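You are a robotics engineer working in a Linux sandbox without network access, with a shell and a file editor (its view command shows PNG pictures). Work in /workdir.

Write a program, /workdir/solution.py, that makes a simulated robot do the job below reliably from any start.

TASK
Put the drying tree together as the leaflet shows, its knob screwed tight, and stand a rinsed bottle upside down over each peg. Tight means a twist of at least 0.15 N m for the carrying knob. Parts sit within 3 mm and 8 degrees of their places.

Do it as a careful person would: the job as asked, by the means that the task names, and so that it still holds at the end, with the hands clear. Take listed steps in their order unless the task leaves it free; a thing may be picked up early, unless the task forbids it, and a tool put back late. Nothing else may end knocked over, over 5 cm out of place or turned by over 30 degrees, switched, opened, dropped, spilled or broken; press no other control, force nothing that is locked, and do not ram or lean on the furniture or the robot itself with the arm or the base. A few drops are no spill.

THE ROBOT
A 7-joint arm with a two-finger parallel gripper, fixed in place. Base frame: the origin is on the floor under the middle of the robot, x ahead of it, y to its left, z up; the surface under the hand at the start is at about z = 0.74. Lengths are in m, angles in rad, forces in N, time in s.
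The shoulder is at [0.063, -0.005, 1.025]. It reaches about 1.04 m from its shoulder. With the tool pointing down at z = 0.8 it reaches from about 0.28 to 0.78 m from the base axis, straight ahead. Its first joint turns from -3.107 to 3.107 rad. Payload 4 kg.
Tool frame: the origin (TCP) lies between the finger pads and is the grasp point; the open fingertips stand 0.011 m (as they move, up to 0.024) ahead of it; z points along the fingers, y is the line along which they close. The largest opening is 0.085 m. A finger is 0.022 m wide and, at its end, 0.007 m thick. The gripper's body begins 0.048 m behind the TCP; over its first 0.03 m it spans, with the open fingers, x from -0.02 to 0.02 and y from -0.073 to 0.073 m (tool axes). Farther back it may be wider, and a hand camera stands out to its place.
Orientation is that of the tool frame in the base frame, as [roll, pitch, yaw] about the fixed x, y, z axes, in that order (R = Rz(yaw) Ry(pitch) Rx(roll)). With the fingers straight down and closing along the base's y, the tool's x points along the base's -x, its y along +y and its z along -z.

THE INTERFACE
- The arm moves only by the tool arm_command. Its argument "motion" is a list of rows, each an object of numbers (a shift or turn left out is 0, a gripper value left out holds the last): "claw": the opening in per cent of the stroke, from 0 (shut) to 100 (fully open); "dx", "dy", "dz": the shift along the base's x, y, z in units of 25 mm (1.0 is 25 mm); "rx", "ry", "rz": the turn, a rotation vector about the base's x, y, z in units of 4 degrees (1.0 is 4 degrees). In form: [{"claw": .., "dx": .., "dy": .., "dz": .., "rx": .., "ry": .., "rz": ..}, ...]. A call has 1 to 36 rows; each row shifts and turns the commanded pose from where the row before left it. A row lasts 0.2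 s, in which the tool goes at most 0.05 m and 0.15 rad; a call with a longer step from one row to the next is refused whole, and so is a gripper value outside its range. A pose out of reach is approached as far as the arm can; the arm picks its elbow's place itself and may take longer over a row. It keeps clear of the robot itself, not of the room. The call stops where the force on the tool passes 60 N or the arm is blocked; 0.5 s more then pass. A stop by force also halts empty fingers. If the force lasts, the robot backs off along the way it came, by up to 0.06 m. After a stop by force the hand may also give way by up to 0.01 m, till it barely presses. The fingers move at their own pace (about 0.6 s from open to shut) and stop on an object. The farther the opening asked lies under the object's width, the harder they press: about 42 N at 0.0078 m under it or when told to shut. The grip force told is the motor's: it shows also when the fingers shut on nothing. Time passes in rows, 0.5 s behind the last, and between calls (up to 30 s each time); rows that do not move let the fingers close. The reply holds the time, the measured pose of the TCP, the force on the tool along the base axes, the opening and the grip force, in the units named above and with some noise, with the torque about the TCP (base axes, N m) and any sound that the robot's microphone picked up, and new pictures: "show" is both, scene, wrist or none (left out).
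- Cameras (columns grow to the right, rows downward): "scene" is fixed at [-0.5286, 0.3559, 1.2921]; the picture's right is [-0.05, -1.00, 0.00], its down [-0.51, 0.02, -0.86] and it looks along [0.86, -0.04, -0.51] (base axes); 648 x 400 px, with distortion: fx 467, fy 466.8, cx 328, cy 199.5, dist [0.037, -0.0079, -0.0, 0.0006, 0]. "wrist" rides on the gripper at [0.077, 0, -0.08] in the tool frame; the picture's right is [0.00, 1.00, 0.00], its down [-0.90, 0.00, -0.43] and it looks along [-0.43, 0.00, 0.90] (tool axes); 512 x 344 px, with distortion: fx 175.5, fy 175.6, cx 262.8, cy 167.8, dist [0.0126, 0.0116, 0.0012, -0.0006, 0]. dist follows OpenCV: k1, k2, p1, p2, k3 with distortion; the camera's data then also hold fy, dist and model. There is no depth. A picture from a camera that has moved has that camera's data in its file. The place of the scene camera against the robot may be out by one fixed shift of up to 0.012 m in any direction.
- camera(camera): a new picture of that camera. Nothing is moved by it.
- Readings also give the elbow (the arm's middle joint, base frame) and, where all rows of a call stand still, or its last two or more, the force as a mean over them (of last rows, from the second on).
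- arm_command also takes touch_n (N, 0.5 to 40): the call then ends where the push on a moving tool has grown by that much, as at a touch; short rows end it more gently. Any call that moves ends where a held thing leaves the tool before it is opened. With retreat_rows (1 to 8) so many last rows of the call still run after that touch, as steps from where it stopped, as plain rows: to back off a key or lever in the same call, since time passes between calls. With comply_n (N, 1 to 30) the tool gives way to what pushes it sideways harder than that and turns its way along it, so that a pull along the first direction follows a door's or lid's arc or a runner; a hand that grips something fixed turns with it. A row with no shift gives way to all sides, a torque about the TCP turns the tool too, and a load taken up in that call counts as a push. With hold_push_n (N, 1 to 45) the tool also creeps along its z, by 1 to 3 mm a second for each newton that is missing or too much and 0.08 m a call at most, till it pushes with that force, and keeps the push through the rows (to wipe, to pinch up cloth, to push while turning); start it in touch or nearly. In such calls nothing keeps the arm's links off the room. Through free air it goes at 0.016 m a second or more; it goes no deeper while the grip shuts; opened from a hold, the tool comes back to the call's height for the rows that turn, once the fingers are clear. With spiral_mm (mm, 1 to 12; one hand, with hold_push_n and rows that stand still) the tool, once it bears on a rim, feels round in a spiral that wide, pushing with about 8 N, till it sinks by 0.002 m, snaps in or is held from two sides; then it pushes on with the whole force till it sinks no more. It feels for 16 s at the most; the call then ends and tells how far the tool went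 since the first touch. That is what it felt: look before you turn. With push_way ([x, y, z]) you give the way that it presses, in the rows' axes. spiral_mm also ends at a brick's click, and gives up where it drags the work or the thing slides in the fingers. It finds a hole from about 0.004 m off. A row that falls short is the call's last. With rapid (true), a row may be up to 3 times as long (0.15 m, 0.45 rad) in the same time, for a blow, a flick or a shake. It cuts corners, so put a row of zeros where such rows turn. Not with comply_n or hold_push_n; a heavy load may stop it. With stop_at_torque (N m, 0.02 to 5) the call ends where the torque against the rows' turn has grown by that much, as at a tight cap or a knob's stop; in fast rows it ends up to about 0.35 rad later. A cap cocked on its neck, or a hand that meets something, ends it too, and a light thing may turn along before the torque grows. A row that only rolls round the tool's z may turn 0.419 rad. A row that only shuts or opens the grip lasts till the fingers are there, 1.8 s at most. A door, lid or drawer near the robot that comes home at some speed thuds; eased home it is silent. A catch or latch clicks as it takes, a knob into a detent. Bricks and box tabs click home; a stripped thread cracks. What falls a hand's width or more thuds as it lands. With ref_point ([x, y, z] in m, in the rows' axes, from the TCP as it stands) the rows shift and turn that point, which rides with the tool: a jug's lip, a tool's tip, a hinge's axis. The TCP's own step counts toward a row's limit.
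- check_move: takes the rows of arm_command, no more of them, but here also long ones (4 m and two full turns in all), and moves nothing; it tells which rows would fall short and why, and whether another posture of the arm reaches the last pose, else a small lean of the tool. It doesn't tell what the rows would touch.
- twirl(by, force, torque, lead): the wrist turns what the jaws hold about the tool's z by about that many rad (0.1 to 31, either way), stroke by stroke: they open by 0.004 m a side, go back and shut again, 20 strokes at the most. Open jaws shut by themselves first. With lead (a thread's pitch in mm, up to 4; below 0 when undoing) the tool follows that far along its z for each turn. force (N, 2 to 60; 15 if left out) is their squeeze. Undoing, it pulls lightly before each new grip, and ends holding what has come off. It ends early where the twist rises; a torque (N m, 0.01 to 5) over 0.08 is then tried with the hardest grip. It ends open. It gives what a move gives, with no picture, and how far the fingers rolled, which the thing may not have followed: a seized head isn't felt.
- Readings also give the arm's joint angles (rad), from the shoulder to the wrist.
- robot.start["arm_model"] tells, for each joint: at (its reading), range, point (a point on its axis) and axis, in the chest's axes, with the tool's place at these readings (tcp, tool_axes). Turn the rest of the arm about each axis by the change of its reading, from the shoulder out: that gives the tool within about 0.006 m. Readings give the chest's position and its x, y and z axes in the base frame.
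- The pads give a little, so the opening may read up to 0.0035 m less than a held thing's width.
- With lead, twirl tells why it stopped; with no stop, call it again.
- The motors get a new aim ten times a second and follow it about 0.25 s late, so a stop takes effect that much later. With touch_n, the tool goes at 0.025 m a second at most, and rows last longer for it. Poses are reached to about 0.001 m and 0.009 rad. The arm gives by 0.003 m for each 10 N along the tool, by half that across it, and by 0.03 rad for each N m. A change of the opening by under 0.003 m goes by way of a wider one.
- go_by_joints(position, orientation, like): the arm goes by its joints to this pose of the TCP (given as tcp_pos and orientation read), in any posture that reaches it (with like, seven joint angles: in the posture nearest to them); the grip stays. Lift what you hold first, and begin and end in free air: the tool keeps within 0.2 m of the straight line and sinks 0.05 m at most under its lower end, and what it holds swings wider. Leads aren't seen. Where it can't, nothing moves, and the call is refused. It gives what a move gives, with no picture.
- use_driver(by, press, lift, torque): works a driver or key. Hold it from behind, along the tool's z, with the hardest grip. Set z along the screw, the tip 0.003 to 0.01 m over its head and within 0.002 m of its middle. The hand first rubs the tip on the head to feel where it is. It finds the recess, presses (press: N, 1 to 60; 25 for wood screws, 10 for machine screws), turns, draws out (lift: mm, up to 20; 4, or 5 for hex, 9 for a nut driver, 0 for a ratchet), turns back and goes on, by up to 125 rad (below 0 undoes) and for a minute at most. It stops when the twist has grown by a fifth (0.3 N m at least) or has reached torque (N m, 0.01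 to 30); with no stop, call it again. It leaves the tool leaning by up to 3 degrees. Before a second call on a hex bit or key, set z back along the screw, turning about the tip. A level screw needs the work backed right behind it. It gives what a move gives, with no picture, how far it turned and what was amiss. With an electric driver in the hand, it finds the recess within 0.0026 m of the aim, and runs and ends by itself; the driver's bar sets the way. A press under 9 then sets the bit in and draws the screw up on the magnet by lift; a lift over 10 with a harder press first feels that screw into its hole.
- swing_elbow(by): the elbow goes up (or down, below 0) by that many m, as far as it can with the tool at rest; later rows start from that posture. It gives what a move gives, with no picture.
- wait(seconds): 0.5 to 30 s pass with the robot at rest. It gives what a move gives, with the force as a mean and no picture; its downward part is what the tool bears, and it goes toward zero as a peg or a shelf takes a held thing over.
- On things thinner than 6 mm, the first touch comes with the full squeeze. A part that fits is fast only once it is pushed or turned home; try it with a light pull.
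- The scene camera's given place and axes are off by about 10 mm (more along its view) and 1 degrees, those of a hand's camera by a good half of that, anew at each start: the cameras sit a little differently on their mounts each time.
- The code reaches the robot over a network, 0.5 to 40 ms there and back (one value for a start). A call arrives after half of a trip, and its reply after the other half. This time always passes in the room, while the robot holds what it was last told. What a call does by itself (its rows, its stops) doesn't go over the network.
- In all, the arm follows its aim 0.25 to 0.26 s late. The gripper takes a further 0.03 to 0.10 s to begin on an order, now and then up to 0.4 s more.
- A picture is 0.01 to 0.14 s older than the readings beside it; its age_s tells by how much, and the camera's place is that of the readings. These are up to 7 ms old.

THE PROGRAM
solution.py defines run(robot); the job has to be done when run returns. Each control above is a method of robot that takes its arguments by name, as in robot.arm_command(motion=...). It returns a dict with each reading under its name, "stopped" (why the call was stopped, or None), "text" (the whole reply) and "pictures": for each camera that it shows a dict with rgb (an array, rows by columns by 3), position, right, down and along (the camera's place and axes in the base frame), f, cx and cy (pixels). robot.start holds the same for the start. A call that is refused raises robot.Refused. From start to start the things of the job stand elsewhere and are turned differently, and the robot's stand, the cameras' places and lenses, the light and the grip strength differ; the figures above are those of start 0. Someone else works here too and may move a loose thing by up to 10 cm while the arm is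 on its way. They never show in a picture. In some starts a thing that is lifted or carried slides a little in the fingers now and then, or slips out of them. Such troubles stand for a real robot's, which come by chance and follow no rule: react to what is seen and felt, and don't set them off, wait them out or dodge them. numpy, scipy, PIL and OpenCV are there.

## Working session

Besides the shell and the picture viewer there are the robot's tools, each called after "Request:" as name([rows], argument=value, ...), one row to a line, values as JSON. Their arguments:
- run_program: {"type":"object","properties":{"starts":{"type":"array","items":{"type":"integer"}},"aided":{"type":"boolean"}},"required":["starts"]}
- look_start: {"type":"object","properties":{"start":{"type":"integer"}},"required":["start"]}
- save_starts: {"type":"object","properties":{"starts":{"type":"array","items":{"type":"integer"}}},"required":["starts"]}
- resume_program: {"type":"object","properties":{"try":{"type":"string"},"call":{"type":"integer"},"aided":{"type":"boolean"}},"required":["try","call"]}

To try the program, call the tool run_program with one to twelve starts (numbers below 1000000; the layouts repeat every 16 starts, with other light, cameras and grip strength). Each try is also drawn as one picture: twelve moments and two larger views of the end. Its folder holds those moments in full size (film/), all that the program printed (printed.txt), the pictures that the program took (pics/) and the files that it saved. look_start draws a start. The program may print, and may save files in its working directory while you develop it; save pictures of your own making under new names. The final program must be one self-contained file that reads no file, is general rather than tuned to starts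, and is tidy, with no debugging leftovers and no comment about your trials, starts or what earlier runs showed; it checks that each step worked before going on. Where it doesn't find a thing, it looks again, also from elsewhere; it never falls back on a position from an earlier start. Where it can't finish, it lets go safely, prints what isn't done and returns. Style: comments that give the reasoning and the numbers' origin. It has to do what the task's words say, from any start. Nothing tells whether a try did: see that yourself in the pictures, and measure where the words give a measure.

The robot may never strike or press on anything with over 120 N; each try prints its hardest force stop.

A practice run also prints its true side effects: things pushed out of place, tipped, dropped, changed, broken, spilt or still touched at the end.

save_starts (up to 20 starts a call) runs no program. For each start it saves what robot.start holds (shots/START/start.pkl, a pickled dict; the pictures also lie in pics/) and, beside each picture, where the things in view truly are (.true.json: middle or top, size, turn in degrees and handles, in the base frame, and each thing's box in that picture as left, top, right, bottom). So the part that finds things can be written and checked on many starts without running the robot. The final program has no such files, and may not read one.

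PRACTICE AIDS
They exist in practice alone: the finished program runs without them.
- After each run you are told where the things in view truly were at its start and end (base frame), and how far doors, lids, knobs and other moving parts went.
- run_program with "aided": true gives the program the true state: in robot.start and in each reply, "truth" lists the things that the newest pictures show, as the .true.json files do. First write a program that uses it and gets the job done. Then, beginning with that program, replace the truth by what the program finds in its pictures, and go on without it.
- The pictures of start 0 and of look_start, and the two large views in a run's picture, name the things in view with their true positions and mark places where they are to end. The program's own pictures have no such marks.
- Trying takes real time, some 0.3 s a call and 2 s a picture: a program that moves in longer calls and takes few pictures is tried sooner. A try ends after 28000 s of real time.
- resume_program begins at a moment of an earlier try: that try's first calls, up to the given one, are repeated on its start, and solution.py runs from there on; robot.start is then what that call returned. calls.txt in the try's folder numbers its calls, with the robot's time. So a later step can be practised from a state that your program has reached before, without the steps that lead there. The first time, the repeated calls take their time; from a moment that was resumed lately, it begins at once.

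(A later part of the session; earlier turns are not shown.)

View /workdir/v/m1.png

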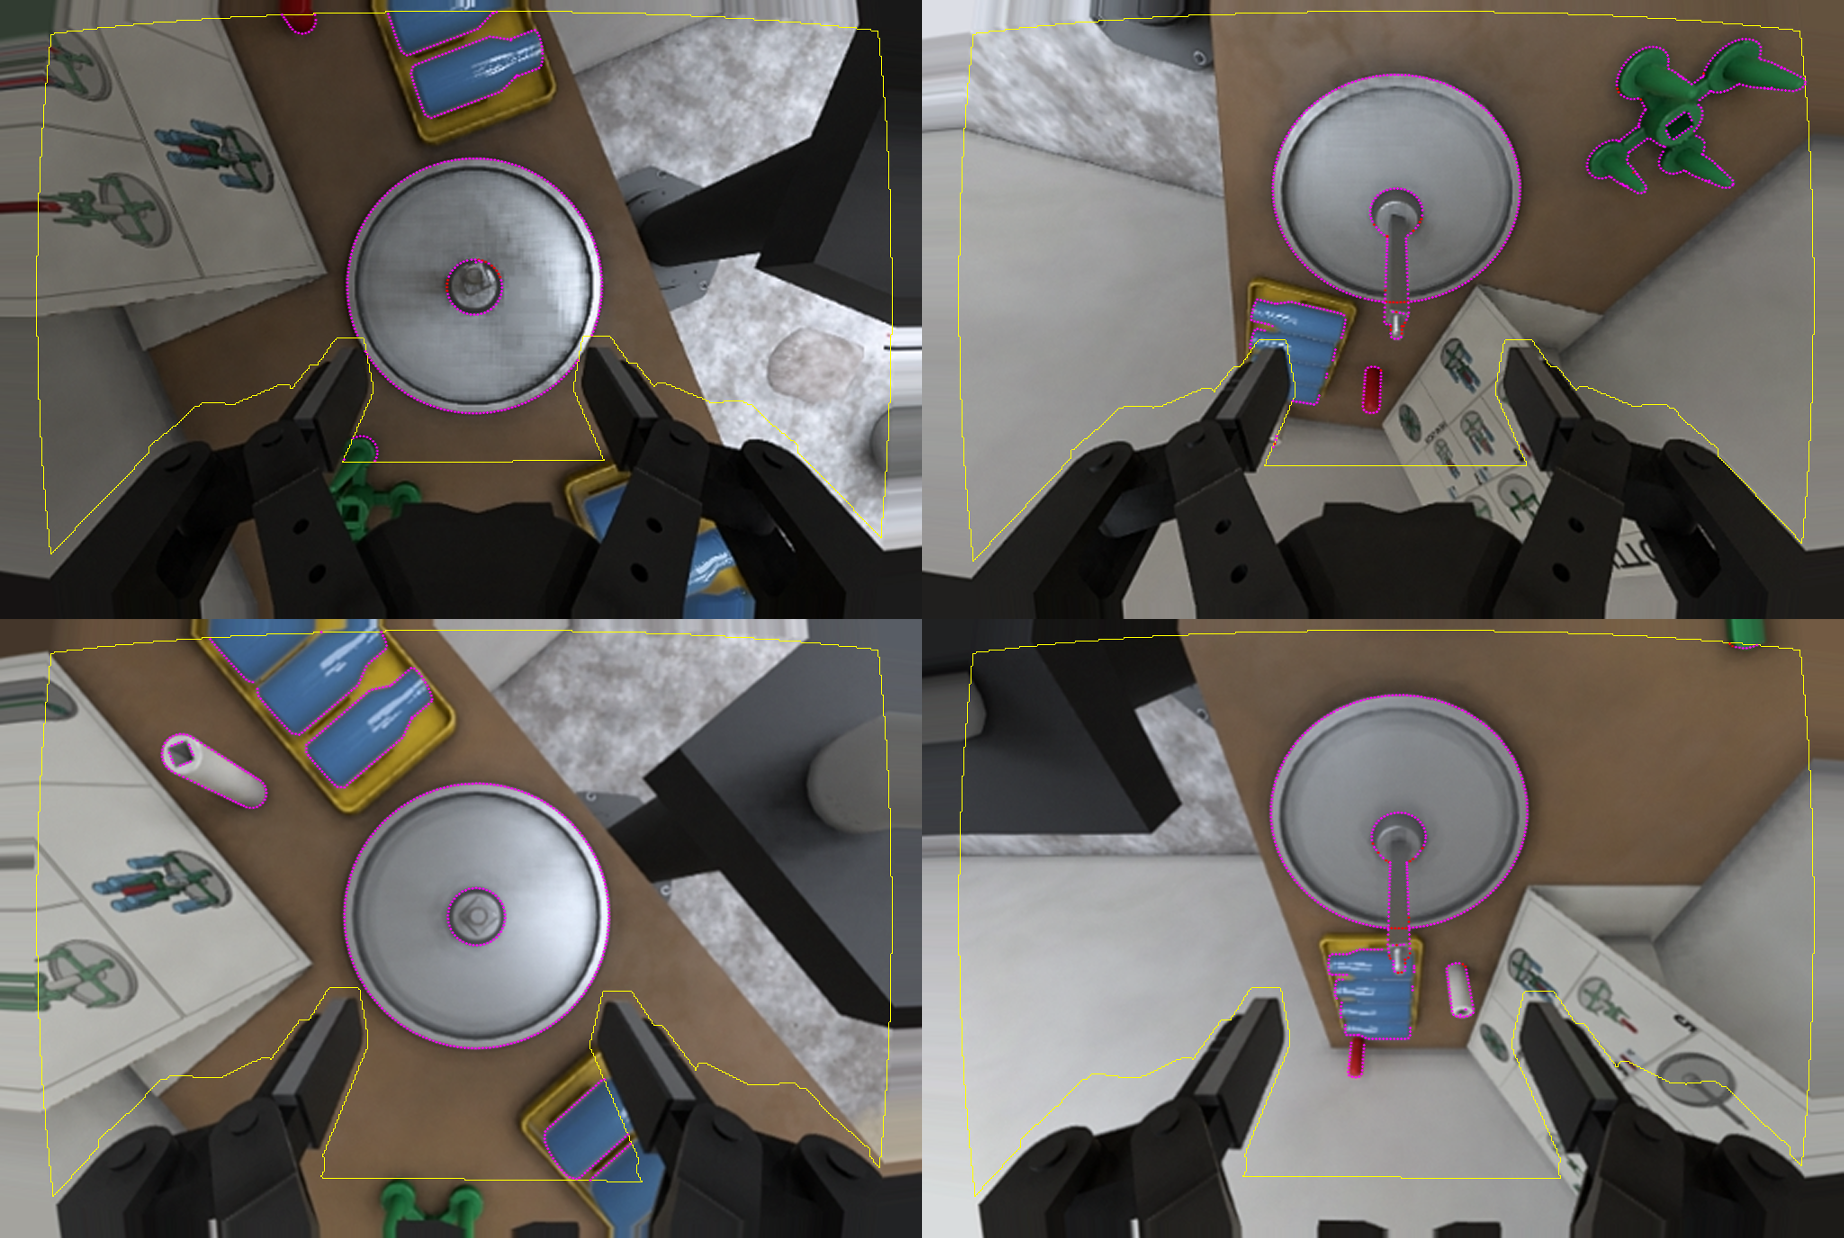

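```bash
cd /workdir && ls -la . src runs | head -80 && cat build.py && cat src/10_base.py src/20_shapes.py
```

```text
.:
total 108
drwxr-xr-x  8 agent agent  4096 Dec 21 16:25 .
drwxr-xr-x 22 root  root   4096 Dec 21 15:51 ..
-rw-r--r--  1 agent agent  1891 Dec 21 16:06 P.pkl
-rw-r--r--  1 agent agent   296 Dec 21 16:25 build.py
-rw-r--r--  1 agent agent 27588 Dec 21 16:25 core.py
-rw-r--r--  1 agent agent  1319 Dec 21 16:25 dv.py
-rw-r--r--  1 agent agent  1028 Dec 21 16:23 g.py
-rw-r--r--  1 agent agent  9076 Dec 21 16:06 ident.py
-rw-r--r--  1 agent agent  1114 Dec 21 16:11 iktest.py
-rw-r--r--  1 agent agent   461 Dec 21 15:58 mont.py
drwxr-xr-x  2 agent agent  4096 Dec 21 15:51 pics
drwxr-xr-x 15 agent agent  4096 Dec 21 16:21 runs
drwxr-xr-x 18 agent agent  4096 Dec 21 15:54 shots
-rw-r--r--  1 agent agent  3604 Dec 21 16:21 solution.py
drwxr-xr-x  2 agent agent  4096 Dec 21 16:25 src
drwxr-xr-x  3 agent agent  4096 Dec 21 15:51 start0
-rw-r--r--  1 agent agent  1650 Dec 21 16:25 t1.py
drwxr-xr-x  2 agent agent  4096 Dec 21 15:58 v
-rw-r--r--  1 agent agent  2279 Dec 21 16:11 xlib.py

runs:
total 60
drwxr-xr-x 15 agent agent 4096 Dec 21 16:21 .
drwxr-xr-x  8 agent agent 4096 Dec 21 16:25 ..
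drwxr-xr-x  4 agent agent 4096 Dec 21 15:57 002_start0
drwxr-xr-x  4 agent agent 4096 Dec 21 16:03 003_start0
drwxr-xr-x  4 agent agent 4096 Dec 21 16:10 004_start0
drwxr-xr-x  4 agent agent 4096 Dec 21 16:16 005_start0
drwxr-xr-x  4 agent agent 4096 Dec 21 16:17 006_start0
drwxr-xr-x  4 agent agent 4096 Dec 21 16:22 007_start10
drwxr-xr-x  4 agent agent 4096 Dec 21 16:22 007_start12
drwxr-xr-x  4 agent agent 4096 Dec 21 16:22 007_start15
drwxr-xr-x  4 agent agent 4096 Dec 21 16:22 007_start2
drwxr-xr-x  4 agent agent 4096 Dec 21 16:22 007_start4
drwxr-xr-x  4 agent agent 4096 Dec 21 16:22 007_start5
drwxr-xr-x  4 agent agent 4096 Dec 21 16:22 007_start6
drwxr-xr-x  4 agent agent 4096 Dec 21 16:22 007_start7

src:
total 44
drwxr-xr-x 2 agent agent  4096 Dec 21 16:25 .
drwxr-xr-x 8 agent agent  4096 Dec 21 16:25 ..
-rw-r--r-- 1 agent agent  2182 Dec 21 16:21 10_base.py
-rw-r--r-- 1 agent agent  8509 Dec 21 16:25 20_shapes.py
-rw-r--r-- 1 agent agent 16898 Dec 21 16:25 30_eye.py
import glob,sys
s=''.join(open(f).read() for f in sorted(glob.glob('/workdir/src/[0-8]*.py')))
s=s.rstrip('\n')+'\n'
open('/workdir/core.py','w').write(s)
if len(sys.argv)>1:
    open('/workdir/solution.py','w').write(s+(open('/workdir/src/'+sys.argv[1]).read() if sys.argv[1]!='final' else ''))
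import itertools
from collections import namedtuple

import cv2
import numpy as np
from scipy.ndimage import gaussian_filter1d, map_coordinates
from scipy.spatial.transform import Rotation

# Lengths are in m and angles in rad. A pose is a 4 x 4 matrix.
DEG = np.pi / 180
UP = np.array([0.0, 0.0, 1.0])
TABLE = 0.74  # height of the bench top, from the task


class Trouble(Exception):
    """A step did not work. The caller tries it anew or gives up."""


# --------------------------------------------------------------------------
# Poses
# --------------------------------------------------------------------------

def pose(shift=(0, 0, 0), turn=(0, 0, 0)):
    """The pose with this origin and this rotation vector."""
    T = np.eye(4)
    T[:3, :3] = cv2.Rodrigues(np.asarray(turn, float))[0]
    T[:3, 3] = shift
    return T


def yawed(angle):
    return pose(turn=UP * angle)


def shifted(T, by):
    """T (one pose or many) shifted along the base's axes."""
    T = np.array(T)
    T[..., :3, 3] += by
    return T


def apply(T, points):
    return points @ T[:3, :3].T + T[:3, 3]


def inverse(T):
    return np.linalg.inv(T)


def difference(A, B):
    """Shift and rotation vector, in base axes, that lead from A to B."""
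    turn = Rotation.from_matrix(B[:3, :3] @ A[:3, :3].T).as_rotvec()
    return np.r_[B[:3, 3] - A[:3, 3], turn]


def nudged(T, step):
    """T shifted and turned about its own origin: undoes difference()."""
    N = shifted(T, step[:3])
    N[:3, :3] = pose(turn=step[3:])[:3, :3] @ T[:3, :3]
    return N


def norm(v):
    return np.linalg.norm(v, axis=-1)


def heading(angle):
    return np.array([np.cos(angle), np.sin(angle), 0.0])


def bearing(v):
    return np.arctan2(v[1], v[0])


def wrapped(angle, period=2 * np.pi):
    return (angle + period / 2) % period - period / 2


def lean(T):
    """Angle between a part's axis and the vertical."""
    return np.arccos(np.clip(T[2, 2], -1, 1))


def hand_pose(point, side, tilt=0.0):
    """Fingers down, camera toward the bearing side, then the fingers swung
    toward that side by tilt."""
    return pose(point, UP * side) @ pose(turn=(0, -tilt, 0)) @ np.diag([1.0, -1, -1, 1])


# --------------------------------------------------------------------------
# The parts. Their sizes were measured in close-up pictures. A part's origin
# is the middle of its underside as it stands in the finished tree, z is up,
# and x is square to its square bore.
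# --------------------------------------------------------------------------

COLLAR_TOP = 0.022  # the large star rests here
POST_TOP = 0.146  # end of the square post
STUD_TOP = 0.162  # end of the threaded stud
POST_HALF, BORE_HALF = 0.0068, 0.0075  # so a bore has 0.7 mm of play each way
DISC_TOP, PEG_TOP = 0.007, 0.062  # a bottle stands on the disc round a peg

# A convex piece: its corners, and a cylinder (ends a and b, radius r) that
# stands for it in collision checks.
Solid = namedtuple("Solid", "points paint a b r")
# A line on a part that is seen when all of its faces (normals) are.
Crease = namedtuple("Crease", "points paint faces")
# grips: points on vertical, round stretches of that width for the fingers.
# turns: in how many ways it fits round its own axis (0: any).
# rests: the ways it can lie on the bench, as (lean, height of its origin,
# heights of level cuts that show its footprint).
Shape = namedtuple("Shape", "name paint solids creases grips width turns rests")


def circle(radius, z, at=(0, 0)):
    a = np.linspace(0, 2 * np.pi, 64 if radius > 0.05 else 24, endpoint=False)
    return np.c_[at[0] + radius * np.cos(a), at[1] + radius * np.sin(a), a * 0 + z]


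def square(half, z):
    return np.array([[half, half, z], [-half, half, z], [-half, -half, z], [half, -half, z]])


def turned(paint, profile, at=(0, 0)):
    """A piece turned about a vertical axis; profile lists (radius, z)."""
    points = np.concatenate([circle(r, z, at) for r, z in profile])
    return Solid(points, paint, (*at, profile[0][1]), (*at, profile[-1][1]),
                 max(r for r, _ in profile))


def loop(points, paint, face=UP):
    return Crease(np.r_[points, points[:1]], paint, [face])


def star_shape(name, reach, hub_height, first_arm):
    solids = [turned("green", [(0.015, 0), (0.015, hub_height - 0.0005)])]
    grips = []
    for angle in first_arm + np.arange(4) * 90 * DEG:
        x, y, _ = reach * heading(angle)
        bar = np.array(list(itertools.product((0, reach), (-0.006, 0.006), (0.001, 0.0065))))
        solids += [
            Solid(apply(yawed(angle), bar), "green", (0, 0, 0.002), (x, y, 0.002), 0.0065),
            turned("green", [(0.0155, 0.002), (0.0155, DISC_TOP)], (x, y)),
            turned("green", [(0.0075, DISC_TOP), (0.007, 0.031), (0.0055, 0.043)], (x, y)),
            turned("green", [(0.0055, 0.043), (0.0033, 0.0595), (0.002, PEG_TOP)], (x, y)),
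        ]
        # A star is held by the foot of a peg. Held by the hub, the palm would
        # meet the post long before the large star is down.
        grips.append((x, y, 0.026))
    bore = [loop(square(BORE_HALF, hub_height), "dark")]
    return Shape(name, "green", solids, bore, grips, 0.015, 4, [(0, 0, [0.004])])


def dish_shape():
    foot, top = square(POST_HALF, COLLAR_TOP), square(POST_HALF, POST_TOP)
    solids = [
        turned("grey", [(0.110, 0), (0.115, 0.018)]),
        turned("steel", [(0.026, 0.007), (0.020, COLLAR_TOP - 0.001)]),
        Solid(np.r_[foot, top], "steel", (0, 0, COLLAR_TOP), (0, 0, POST_TOP), 0.0096),
        turned("steel", [(0.0037, POST_TOP), (0.0037, STUD_TOP - 0.002)]),
    ]
    creases = []
    for k in range(4):
        face, next_face = heading(k * 90 * DEG), heading((k + 1) * 90 * DEG)
        creases.append(Crease(np.array([foot[k], top[k]]), "steel", [face, next_face]))
        creases.append(Crease(np.array([top[k - 1], top[k]]), "steel", [face, UP]))
    return Shape("drip dish", "grey", solids, creases, [], 0, 4, [(0, 0, [0.014])])


DISH = dish_shape()
# The leaflet's view from above has the small star's pegs between those of the
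# large one; the bores are set so that this follows by itself.
LARGE_STAR = star_shape("large peg star", 0.086, 0.030, 45 * DEG)
SMALL_STAR = star_shape("small peg star", 0.044, 0.025, 0.0)
SLEEVE = Shape(
    "spacer sleeve", "white", [turned("white", [(0.014, 0.0005), (0.014, 0.0695)])],
    [loop(square(BORE_HALF, 0.07), "dark"), loop(square(BORE_HALF, 0), "dark", -UP)],
    [(0, 0, 0.058)], 0.028, 4,
    [(0, 0, [0.004, 0.035, 0.066]), (90 * DEG, 0.014, [0.014])])
KNOB = Shape(
    "carrying knob", "red",
    [turned("red", [(0.013, 0), (0.013, 0.064), (0.011, 0.0685)])], [],
    [(0, 0, 0.057)], 0.026, 0,
    [(0, 0, [0.004, 0.035, 0.064]), (90 * DEG, 0.013, [0.013])])
# A bottle's origin is its mouth. Lying in a tray, its axis is 23.5 mm up.
BOTTLE = Shape(
    "bottle", "blue",
    [turned("blue", [(0.0135, 0), (0.0135, 0.0225)]),
     turned("blue", [(0.0135, 0.0225), (0.020, 0.0385), (0.020, 0.106), (0.0163, 0.110)])], [],
    [(0, 0, 0.088)], 0.040, 0,
    [(90 * DEG, 0.0235, [0.0235]), (0, 0, [0.042, 0.07, 0.10]),
     (180 * DEG, 0.110, [0.008, 0.04, 0.068])])

# The leaflet's steps 2 to 5, each with the height at which the part ends:
# the collar, plus the 30 mm hub, the 70 mm sleeve and the 25 mm hub in turn.
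STACK = [(LARGE_STAR, COLLAR_TOP), (SLEEVE, 0.052), (SMALL_STAR, 0.122), (KNOB, 0.147)]


class Thing:
    """One part in the room, and the pose T at which it was last seen."""

    def __init__(self, shape, T):
        self.shape, self.T = shape, T
        self.mounted = False

    def middle(self):
        first, last = self.shape.solids[0], self.shape.solids[-1]
        return apply(self.T, np.array([0, 0, (first.a[2] + last.b[2]) / 2]))


# --------------------------------------------------------------------------
# The hand, in tool axes: from the task's figures and a side view of it.
# --------------------------------------------------------------------------

STROKE = 0.085


def fingertip(width):
    """How far the tips stand ahead of the TCP. They swing on 57 mm links,
    from 11 mm when open to about 24 mm when shut."""
    return np.sqrt(0.057 ** 2 - (width / 2 - 0.005) ** 2) - 0.033


def hand_links(width):
    """Bars in the y-z plane: (one end, other end, half thickness, half width)."""
    h, tip = width / 2, fingertip(width)
    inner, outer = (h + 0.007, tip - 0.045), (h + 0.023, tip - 0.043)
    knuckle = (0.054 + 0.22 * h, -0.052 - 0.35 * h)
    finger = [
        ((h + 0.0035, tip - 0.0035), (h + 0.0035, tip - 0.036), 0.0035, 0.011),
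        ((h + 0.008, tip - 0.016), (h + 0.009, tip - 0.040), 0.004, 0.008),
        (inner, outer, 0.007, 0.0135),
        (outer, knuckle, 0.007, 0.0135),
        (knuckle, (0.034, -0.080), 0.007, 0.007),
        (inner, (0.013, -0.075), 0.007, 0.0195),
    ]
    other = [((-a[0], a[1]), (-b[0], b[1]), t, w) for a, b, t, w in finger]
    body = [((-0.026, -0.063), (0.026, -0.063), 0.015, 0.020),
            ((-0.020, -0.095), (0.020, -0.095), 0.018, 0.037)]
    return finger + other + body


def hand_boxes(width):
    """The corners of each link."""
    boxes = []
    for a, b, t, w in hand_links(width):
        a, b = np.array(a), np.array(b)
        e = t * (b - a) / norm(b - a)
        n = np.array([-e[1], e[0]])
        boxes.append(np.array([(x, *(end + side * n)) for x in (-w, w)
                               for end in (a - e, b + e) for side in (-1, 1)]))
    return boxes


def hand_balls(width):
    """Balls (x, y, z, radius) that fill the hand and the wrist."""
    balls = []
    for a, b, t, w in hand_links(width):
        steps = int(np.ceil(norm(np.subtract(b, a)) / (2.2 * t))) + 1
        for y, z in np.linspace(a, b, steps):
            for x in np.linspace(t - w, w - t, int(np.ceil(w / t - 0.3))):
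                balls.append((x, y, z, 1.15 * t))
    balls += [(0, 0, z, 0.041) for z in np.arange(-0.12, -0.27, -0.028)]
    balls += [(0, 0, -0.31, 0.062)]  # wrist joint
    balls += [(0.083, 0, -0.09, 0.024), (0.055, 0, -0.10, 0.012)]  # camera on its stalk
    balls += [(0.056, y, -0.135, 0.022) for y in (-0.028, 0, 0.028)]  # housing above it
    balls += [(-0.046, 0, z, 0.017) for z in (-0.078, -0.10)]  # plug at the back
    return np.array(balls)


def part_balls(shape):
    """Balls that fill a part, in its own axes."""
    balls = []
    for solid in shape.solids:
        a, b = np.array(solid.a), np.array(solid.b)
        inset = min(0.5, 0.8 * solid.r / norm(b - a))
        for s in np.linspace(inset, 1 - inset, int(norm(b - a) / (1.5 * solid.r)) + 1):
            balls.append((*(a + s * (b - a)), solid.r))
    return np.array(balls)
```

```bash
cd /workdir && cat src/30_eye.py && cat dv.py t1.py mont.py iktest.py
```

```text
# --------------------------------------------------------------------------
# Seeing. Everything is measured with the hand camera, by laying the outline
# of a part's model over the edges in one or more pictures.
# --------------------------------------------------------------------------

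# Weights of red, green and blue in which a paint is brighter than what lies
# round it. Bare steel mirrors the room, so its edges may go either way.
CONTRAST = {"green": (-1, 1, 0), "blue": (-1, 0, 1), "red": (1, -1, 0), "grey": (-0.7, 0, 1),
            "white": (-0.3, 0, 1), "dark": (0, -1, 0), "steel": (0, 1, 0)}
# Edge points lie 2 px apart and are good to about 0.3 px, but neighbours err
# alike. This figure weighs them against what is known beforehand.
EDGE_NOISE = 1.2
FREE = 1.0  # spread of a coordinate that is not known beforehand

# Points on an outline (base axes), the outward normals there (picture axes)
# and the paint of each.
Outline = namedtuple("Outline", "points normals paints")


def tool_pose(reply):
    T = pose(reply["tcp_pos"])
    T[:3, :3] = Rotation.from_euler("xyz", reply["orientation"]).as_matrix()
    return T


def fill(image, corners, value):
    """Paint the convex hull of these picture points."""
    hull = cv2.convexHull(np.round(np.clip(corners, -4000, 4000) * 8).astype(np.int32))
    cv2.fillConvexPoly(image, hull, value, cv2.LINE_8, 3)


def pick(image, q, outside=0):
    """The pixels of an image at picture points q."""
    col, row = np.round(np.clip(q, -1, 10000)).astype(int).T
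    inside = (col >= 0) & (col < image.shape[1]) & (row >= 0) & (row < image.shape[0])
    values = np.full(len(q), outside, image.dtype)
    values[inside] = image[row[inside], col[inside]]
    return values


def white_gains(rgb):
    """Gains that take out the colour cast; walls, floor and paper are grey."""
    pixels = rgb.reshape(-1, 3).astype(float) + 1
    top, low = pixels.max(1), pixels.min(1)
    grey = pixels[(top < 1.25 * low) & (low > 70) & (top < 245)]
    if len(grey) < 2000:
        return np.ones(3)
    return 1 / np.median(grey / grey.mean(1, keepdims=True), axis=0)


class View:
    """One picture of the hand camera, freed of distortion and colour cast."""

    def __init__(self, reply, eye):
        picture = reply["pictures"]["wrist"]
        self.eye, self.tool, self.width = eye, tool_pose(reply), reply["gripper_width"]
        self.given = pose(picture["position"])
        self.given[:3, :3] = np.array([picture[k] for k in ("right", "down", "along")]).T
        self.f = np.array([picture["f"], picture.get("fy", picture["f"])])
        self.centre = np.array([picture["cx"], picture["cy"]])
        K = np.eye(3)
        K[[0, 1], [0, 1]], K[:2, 2] = self.f, self.centre
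        rows, cols = picture["rgb"].shape[:2]
        x, y = cv2.initUndistortRectifyMap(K, np.array(picture.get("dist", np.zeros(5))), None,
                                           K, (cols, rows), cv2.CV_32FC1)
        rgb = (picture["rgb"] * eye.gains).astype(np.float32)
        self.rgb = cv2.remap(rgb, x, y, cv2.INTER_CUBIC, borderMode=cv2.BORDER_REPLICATE)
        self.framed = (x > 3) & (x < cols - 4) & (y > 3) & (y < rows - 4)
        r, g, b = np.moveaxis(np.maximum(cv2.GaussianBlur(self.rgb, (0, 0), 0.7), 0) + 4, 2, 0)
        pale = (r < 1.22 * b) & (b < 1.22 * r) & (abs(2 * g - r - b) < 0.25 * g) & (g > 55)
        # Ratios of the channels, so that light and shade matter little.
        self.masks = {
            "green": (g > 1.25 * r) & (g > 1.08 * b) & (g > 22),
            "blue": (b > 1.3 * r) & (b > 1.08 * g) & (b > 45),
            "red": (r > 1.9 * g) & (r > 1.7 * b) & (r > 35),
            "grey": pale, "white": pale,
            "wood": (r > 1.13 * g) & (r < 1.6 * g) & (g > 1.08 * b) & (g < 1.7 * b) & (r > 45),
        }
        self.place()

    def place(self):
        """Apply the camera's mounting error, and mask what the hand hides."""
        self.camera = self.given @ self.eye.mount
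        self.origin = self.camera[:3, 3]
        hand = np.zeros(self.framed.shape, np.uint8)
        for box in hand_boxes(self.width):
            fill(hand, self.project(apply(self.tool, box))[0], 1)
        # Until the mount is known, the hand may be some 15 px from there.
        margin = 5 if self.eye.calibrated else 31
        self.open = self.framed & (cv2.dilate(hand, np.ones((margin, margin))) == 0)

    def project(self, points):
        """Picture points and depths. Points behind the lens fall far outside."""
        local = (points - self.origin) @ self.camera[:3, :3]
        depth = local[..., 2]
        return local[..., :2] / np.maximum(depth, 1e-3)[..., None] * self.f + self.centre, depth

    def cut(self, paint, xs, ys, height):
        """A paint's mask as seen on a level plane, and where that is in view."""
        grid = np.stack(np.broadcast_arrays(xs[None], ys[:, None], TABLE + height), -1)
        q = np.clip(self.project(grid)[0], -9, 9999).astype(np.float32)
        seen = cv2.remap(self.open.astype(np.uint8), q, None, cv2.INTER_NEAREST) > 0
        return cv2.remap(self.masks[paint].astype(np.float32), q, None, cv2.INTER_LINEAR), seen

    def cover(self, thing, others):
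        """Per pixel, how near another thing comes that could hide this one.
        Against the same paint no edge shows, so that counts as hiding too."""
        pieces = []
        for other in others:
            for solid in other.shape.solids if other is not thing else ():
                q, depth = self.project(apply(other.T, solid.points))
                if solid.paint != "grey" and depth.min() > 0.01:
                    pieces.append((0.0 if solid.paint == thing.shape.paint else depth.min(), q))
        nearest = np.full(self.open.shape, 9.0, np.float32)
        for depth, q in sorted(pieces, key=lambda piece: -piece[0]):
            fill(nearest, q, float(depth))
        return cv2.erode(nearest, np.ones((5, 5)))

    def outline(self, thing, cover, creases=True):
        """The points of a thing's outline that this picture should show."""
        lines, own = [], {}
        for solid in thing.shape.solids:
            points = apply(thing.T, solid.points)
            q, depth = self.project(points)
            if depth.min() > 0.01 and (creases or solid.paint != "steel"):
                fill(own.setdefault(solid.paint, np.zeros(cover.shape, np.uint8)), q, 1)
                hull = cv2.convexHull(q.astype(np.float32), returnPoints=False)[:, 0]
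                lines.append((points[np.r_[hull, hull[0]]], solid.paint, True))
        for crease in thing.shape.creases if creases else ():
            points = apply(thing.T, crease.points)
            sight = self.origin - points.mean(0)
            facing = np.array(crease.faces) @ thing.T[:3, :3].T @ sight / norm(sight)
            if facing.min() > 0.25 and self.project(points)[1].min() > 0.01:
                lines.append((points, crease.paint, False))
        found = [(np.zeros((0, 3)), np.zeros((0, 2)), np.zeros(0, str))]
        for points, paint, is_hull in lines:
            q = self.project(points)[0]
            sides = np.diff(q, axis=0)
            lengths = norm(sides) + 1e-9
            ends = np.r_[0, np.cumsum(lengths)]
            along = np.arange(1, min(ends[-1], 4000), 2.0)
            k = np.searchsorted(ends, along) - 1
            part = (along - ends[k]) / lengths[k]
            samples = points[k] + part[:, None] * (points[k + 1] - points[k])
            normals = sides[k, ::-1] * (1, -1) / lengths[k, None]
            at, depth = self.project(samples)
            normals[np.sum(normals * (at - q[:-1].mean(0)), 1) < -0.1] *= -1
            keep = pick(self.open, at) & (pick(cover, at) > depth)
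            if is_hull:
                keep &= pick(own[paint], at + 2 * normals) == 0
            else:  # corners are rounded by the blur
                keep &= np.minimum(part, 1 - part) * lengths[k] > 1.5
            found.append((samples[keep], normals[keep], np.full(keep.sum(), paint)))
        return Outline(*map(np.concatenate, zip(*found)))

    def edges(self, outline, reach):
        """How far along its normal each point's edge lies (px; NaN: none)."""
        step = 0.25 if reach < 5 else 0.5
        offsets = np.arange(-reach - 2, reach + 2.01, step)
        at = self.project(outline.points)[0]
        probes = at[:, None] + offsets[None, :, None] * outline.normals[:, None]
        fall = np.zeros(probes.shape[:2])
        for paint in set(outline.paints):
            rows = outline.paints == paint
            profile = map_coordinates(self.rgb @ np.float32(CONTRAST[paint]),
                                      [probes[rows, :, 1], probes[rows, :, 0]],
                                      order=1, mode="nearest")
            slope = -gaussian_filter1d(profile, 2.5, axis=1, order=1) / step
            fall[rows] = abs(slope) if paint == "steel" else slope
        before, here, after = fall[:, :-2], fall[:, 1:-1], fall[:, 2:]
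        inner = offsets[1:-1]
        # The steepest fall wins, a near one sooner than a far one. Grain
        # alone stays under about 3 grey levels per pixel.
        peak = (here >= before) & (here >= after) & (here > 4) & (abs(inner) <= reach)
        best = np.argmax(peak * here * np.exp(-0.5 * (inner / reach) ** 2), axis=1)
        rows = np.arange(len(best))
        a, b, c = before[rows, best], here[rows, best], after[rows, best]
        fine = 0.5 * (a - c) / np.minimum(a - 2 * b + c, -1e-6)
        return np.where(peak[rows, best], inner[best] + step * np.clip(fine, -1, 1), np.nan)

    def slopes(self, outline):
        """Change of each point's place along its normal (px) per m of shift."""
        at, depth = self.project(outline.points)
        n = outline.normals
        local = np.c_[n * self.f, -np.sum(n * (at - self.centre), 1)] / depth[:, None]
        return local @ self.camera[:3, :3].T

    def match(self, thing, others):
        """How many outline points are in view, and the share of them that
        have an edge within 1.3 px with the right paint inside it."""
        line = self.outline(thing, self.cover(thing, others), creases=False)
        if len(line.points) == 0:
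            return 0, 0.0
        inside = self.project(line.points)[0] - 1.5 * line.normals
        painted = pick(self.masks[thing.shape.paint], inside)
        return len(inside), float(np.mean(painted & (abs(self.edges(line, 3)) < 1.3)))


def footprint(shape, T, cell):
    """A template of a part's outline from above: positive inside, negative in
    a 9 mm band round it, so that a perfect match scores 1."""
    pieces = [apply(T, solid.points)[:, :2] / cell for solid in shape.solids]
    half = int(abs(np.concatenate(pieces)).max() + 0.012 / cell)
    inside = np.zeros((2 * half + 1, 2 * half + 1), np.uint8)
    for piece in pieces:
        fill(inside, piece + half, 1)
    distance = cv2.distanceTransform(1 - inside, cv2.DIST_L2, 3) * cell
    band = (distance > 0.003) & (distance <= 0.012)
    return np.float32(inside / inside.sum() - band / band.sum())


class Eye:
    """The hand camera, with what is known of its error."""

    def __init__(self, first_picture):
        self.gains = white_gains(first_picture)
        self.mount = np.eye(4)  # true camera pose in the given one
        self.calibrated = False

    def fit(self, sightings, others, reaches=(6, 4, 2, 2), mount=False, creases=True):
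        """Move things until their outlines lie on the pictures' edges.

        sightings lists (thing, views, spread), where spread says how well the
        present pose is known: six figures, shift and turn in base axes, or a
        6 x 6 covariance. With mount, the camera's mounting error is fitted too.
        Edges are sought within fewer and fewer pixels, as reaches lists."""
        views = {view for _, seen_in, _ in sightings for view in seen_in}
        priors = [thing.T for thing, _, _ in sightings]
        covers = {(thing, view): view.cover(thing, others)
                  for thing, seen_in, _ in sightings for view in seen_in}
        size = 6 * len(sightings) + 6
        for reach in reaches:
            stiffness, pull = np.zeros((size, size)), np.zeros(size)
            rows, misses = [], []
            for i, (thing, seen_in, spread) in enumerate(sightings):
                block = slice(6 * i, 6 * i + 6)
                known = inverse(spread if np.ndim(spread) == 2 else np.diag(np.square(spread)))
                pull[block] = known @ difference(thing.T, priors[i])
                stiffness[block, block] = known
                if thing.shape.turns == 0 or not creases and thing.shape.paint != "green":
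                    spin = np.r_[0, 0, 0, thing.T[:3, 2]]  # shows in no outline
                    stiffness[block, block] += 1e7 * np.outer(spin, spin)
                for view in seen_in:
                    line = view.outline(thing, covers[thing, view], creases)
                    miss = view.edges(line, reach)
                    g = view.slopes(line)
                    J = np.zeros((len(g), size))
                    J[:, block] = np.c_[g, np.cross(line.points - thing.T[:3, 3], g)]
                    if mount:
                        axes = view.camera[:3, :3]
                        J[:, -6:] = -np.c_[g @ axes, np.cross(line.points - view.origin, g) @ axes]
                    rows.append(J[~np.isnan(miss)])
                    misses.append(miss[~np.isnan(miss)])
            # The task puts the mounting error at some 6 mm and 0.6 degrees.
            known = np.diag(np.repeat([0.008, 0.012], 3) ** -2.0)
            stiffness[-6:, -6:] = known
            pull[-6:] = known @ difference(self.mount, np.eye(4))
            J, miss = np.concatenate(rows), np.concatenate(misses)
            step = np.zeros(size)
            for _ in range(5):  # reweighting, so that stray edges count little
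                weight = 1 / (1 + ((miss - J @ step) / (reach / 4)) ** 2) / EDGE_NOISE ** 2
                step = np.linalg.solve(stiffness + J.T @ (J * weight[:, None]),
                                       pull + J.T @ (weight * miss))
            for i, (thing, _, _) in enumerate(sightings):
                thing.T = nudged(thing.T, step[6 * i:6 * i + 6])
            if mount:
                self.mount = self.mount @ pose(step[-6:-3], step[-3:])
                for view in views:
                    view.place()

    def fit_turn(self, thing, views, others):
        """Find how a round part's square post or bore is turned: try the whole
        quarter turn and take the angle at which most lines meet an edge."""
        covers = [view.cover(thing, others) for view in views]
        start, best = thing.T, (-1.0, thing.T)
        for angle in np.arange(-45, 45, 5) * DEG:
            thing.T = start @ yawed(angle)
            score = 0.0
            for view, cover in zip(views, covers):
                miss = view.edges(view.outline(thing, cover), 2)
                score += np.nansum(np.exp(-(miss / 0.8) ** 2)) - 0.5 * len(miss)
            best = max(best, (score + 1e6, thing.T), key=lambda entry: entry[0])
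        thing.T = best[1]

    @staticmethod
    def guesses(shape, view, rests):
        """Rough poses (score, pose) of such parts in one picture, from their
        footprints in level cuts. Beyond 55 degrees from straight down the
        cuts are too smeared."""
        cell = 0.006 if shape is DISH else 0.003
        span = 1.43 * (view.origin[2] - TABLE)
        xs, ys = (np.arange(c - span, c + span, cell) for c in view.origin[:2])
        found = []
        for tilt, height, cuts in rests:
            masks, seen = zip(*(view.cut(shape.paint, xs, ys, z) for z in cuts))
            # What is not in view counts neither for nor much against.
            image = np.float32(np.where(np.all(seen, 0), np.min(masks, 0), 0.35))
            if image.max() < 0.9:
                continue
            lying = 0 < tilt < np.pi
            period = 360 if lying else 90 if shape.paint == "green" else 1
            poses, best, which = [], np.zeros_like(image), np.zeros(image.shape, int)
            for angle in np.arange(0, period, 10 if lying else 5) * DEG:
                T = yawed(angle) @ pose(UP * height, (0, tilt, 0))
                poses.append(shifted(T, -Thing(shape, T).middle() * (1, 1, 0)))
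                score = cv2.filter2D(image, -1, footprint(shape, poses[-1], cell),
                                     borderType=cv2.BORDER_REPLICATE)
                which[score > best] = len(poses) - 1
                best = np.maximum(best, score)
            tops = (best > 0.42) & (best == cv2.dilate(best, np.ones((9, 9))))
            for row, col in np.argwhere(tops):
                found.append((best[row, col],
                              shifted(poses[which[row, col]], (xs[col], ys[row], TABLE))))
        return sorted(found, key=lambda guess: -guess[0])

from core import *
from mont import mont
import pickle,time
np.set_printoptions(precision=2,suppress=True,linewidth=170)
NAMES={'drip dish':DISH,'large peg star':LARGE_STAR,'small peg star':SMALL_STAR,'spacer sleeve':SLEEVE,'carrying knob':KNOB,'rinsed bottle':BOTTLE}
def truth_things(tr):
    out=[]
    for t in tr:
        sh=NAMES.get(t['name'])
        if not sh: continue
        c=np.array(t['centre'])
        if sh is BOTTLE and t['tilt']>45:
            T=pose((c[0],c[1],.7635),UP*(t['yaw']+90)*DEG)@pose(turn=(0,np.pi/2,0))@pose((0,0,-.055))
        else: T=pose((c[0],c[1],t['foot_top_z'][0]),UP*t['yaw']*DEG)
        out.append(Thing(sh,T))
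    return out
def draw(view,things,k=2,hand=True):
    im=cv2.resize(np.clip(view.rgb,0,255).astype(np.uint8),None,fx=k,fy=k,interpolation=cv2.INTER_CUBIC).copy()
    if hand:
        cs,_=cv2.findContours(cv2.resize(view.open.astype(np.uint8),None,fx=k,fy=k),cv2.RETR_LIST,cv2.CHAIN_APPROX_SIMPLE); cv2.drawContours(im,cs,-1,(255,255,0),1)
    for t in things:
        l=view.outline(t,view.cover(t,things))
        if not len(l.points): continue
        e=view.edges(l,3)
        for q,m in zip(view.project(l.points)[0],e):
            cv2.circle(im,tuple(((q+.5)*k*8-4).astype(int)),6,(255,0,255) if abs(m)<1.3 else (255,0,0),-1,cv2.LINE_AA,3)
    return im
from dv import *
import sys
ims=[]
for s in (2,4,5,6,7,10,12,15):
    o,log=pickle.load(open(f'runs/007_start{s}/looks.pkl','rb'))
    eye=Eye(o[0]['pictures']['wrist']['rgb']); V=[View(x,eye) for x in o]
    tr={}
    for x in o[4:]:
        for t in x['truth']: tr[t['name'],tuple(t['centre'])]=t
    TT=truth_things(tr.values()); D=[t for t in TT if t.shape is DISH][0]
    t0=time.time()
    G=[eye.guesses(DISH,v,DISH.rests) for v in V]
    print(s,eye.gains,'dish guesses',' '.join('%.2f/%.0f%s'%(g[0][0],1000*norm(g[0][1][:2,3]-D.T[:2,3]),'(%.2f)'%g[1][0] if len(g)>1 else '') if g else '-' for g in G))
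    cal=V[4:9]; d=Thing(DISH,pose(np.median([g[0][1][:3,3] for g in G[4:9] if g],axis=0)))
    FL=[1,1,1e-4,1e-4,1e-4,1]
    eye.fit([(d,cal,FL)],[d],(14,10,6,4,3),mount=True,creases=False)
    eye.calibrated=True; [v.place() for v in V]
    m1=difference(np.eye(4),eye.mount)*1000
    eye.fit_turn(d,cal,[d]); eye.fit([(d,cal,FL)],[d],(4,3,2,2),mount=True)
    m2=difference(np.eye(4),eye.mount)*1000; [v.place() for v in V]
    print('  ',m1,m2,'err',difference(D.T,d.T)[:2]*1000,'%.1f'%(wrapped(difference(D.T,d.T)[5],np.pi/2)/DEG),[round(v.match(d,[d])[1],2) for v in cal],'%.1fs'%(time.time()-t0))
    L=[d]+[t for t in TT if t.shape is not DISH]; T0=[t.T for t in L]
    eye.fit([(t,V[4:],FL) for t in L],L,(3,2,2),mount=True)
    print('  ',difference(np.eye(4),eye.mount)*1000,'rms',np.sqrt(np.mean([difference(a,t.T)[:2]**2 for a,t in zip(T0[1:],L[1:])]))*1000,'dish',difference(D.T,d.T)[:2]*1000,'%.1f'%(wrapped(difference(D.T,d.T)[5],np.pi/2)/DEG))
    if s in (7,15): ims+=[draw(V[5],L),draw(V[7],L)]
mont(ims,'v/m1.png',2,.9)
import sys,pickle,numpy as np,cv2
def mont(ims,path,cols=3,scale=1.0):
    ims=[cv2.resize(i,None,fx=scale,fy=scale,interpolation=cv2.INTER_CUBIC) if scale!=1 else i for i in ims]
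    h=max(i.shape[0] for i in ims); w=max(i.shape[1] for i in ims)
    rows=(len(ims)+cols-1)//cols
    M=np.zeros((rows*h,cols*w,3),np.uint8)
    for k,i in enumerate(ims): M[(k//cols)*h:(k//cols)*h+i.shape[0],(k%cols)*w:(k%cols)*w+i.shape[1]]=i
    cv2.imwrite(path,M[:,:,::-1])
import numpy as np,pickle
from scipy.spatial.transform import Rotation as Ro
np.set_printoptions(precision=3,suppress=True,linewidth=160)
st=pickle.load(open('shots/0/start.pkl','rb')); M=st['arm_model']; C=np.array(st['chest position'])
def fk(q):
    R=np.eye(3);t=np.zeros(3);ax=[];pt=[]
    for a,p,d in zip(np.array(M['axis']),np.array(M['point']),q-np.array(M['at'])):
        ax.append(R@a);pt.append(R@p+t+C); Q=Ro.from_rotvec(a*d).as_matrix(); t=t+R@(p-Q@p); R=R@Q
    return R@M['tcp']+t+C,R@np.array(M['tool_axes']).T,np.array(ax),np.array(pt)
o,log=pickle.load(open('runs/004_start0/looks.pkl','rb'))
for q0,rows,q1 in log:
    if np.abs(np.array(q0)-q1).max()<.1: continue
    q=np.array(q0)
    for r in rows:
        v=np.array([r.get(k,0)*.025 for k in('dx','dy','dz')]+[np.radians(4*r.get(k,0)) for k in('rx','ry','rz')])
        for i in range(10):
            p,R,ax,pt=fk(q); J=np.r_[np.cross(ax,p-pt).T,ax.T]; q=q+np.linalg.pinv(J)@v/10
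    print(np.array(q1),q-q1)
for x in o: print(1000*(fk(np.array(x['joint angles']))[0]-x['tcp_pos']))
p,R,ax,pt=fk(np.zeros(7)); print(p,R,ax,pt,sep='\n')
```

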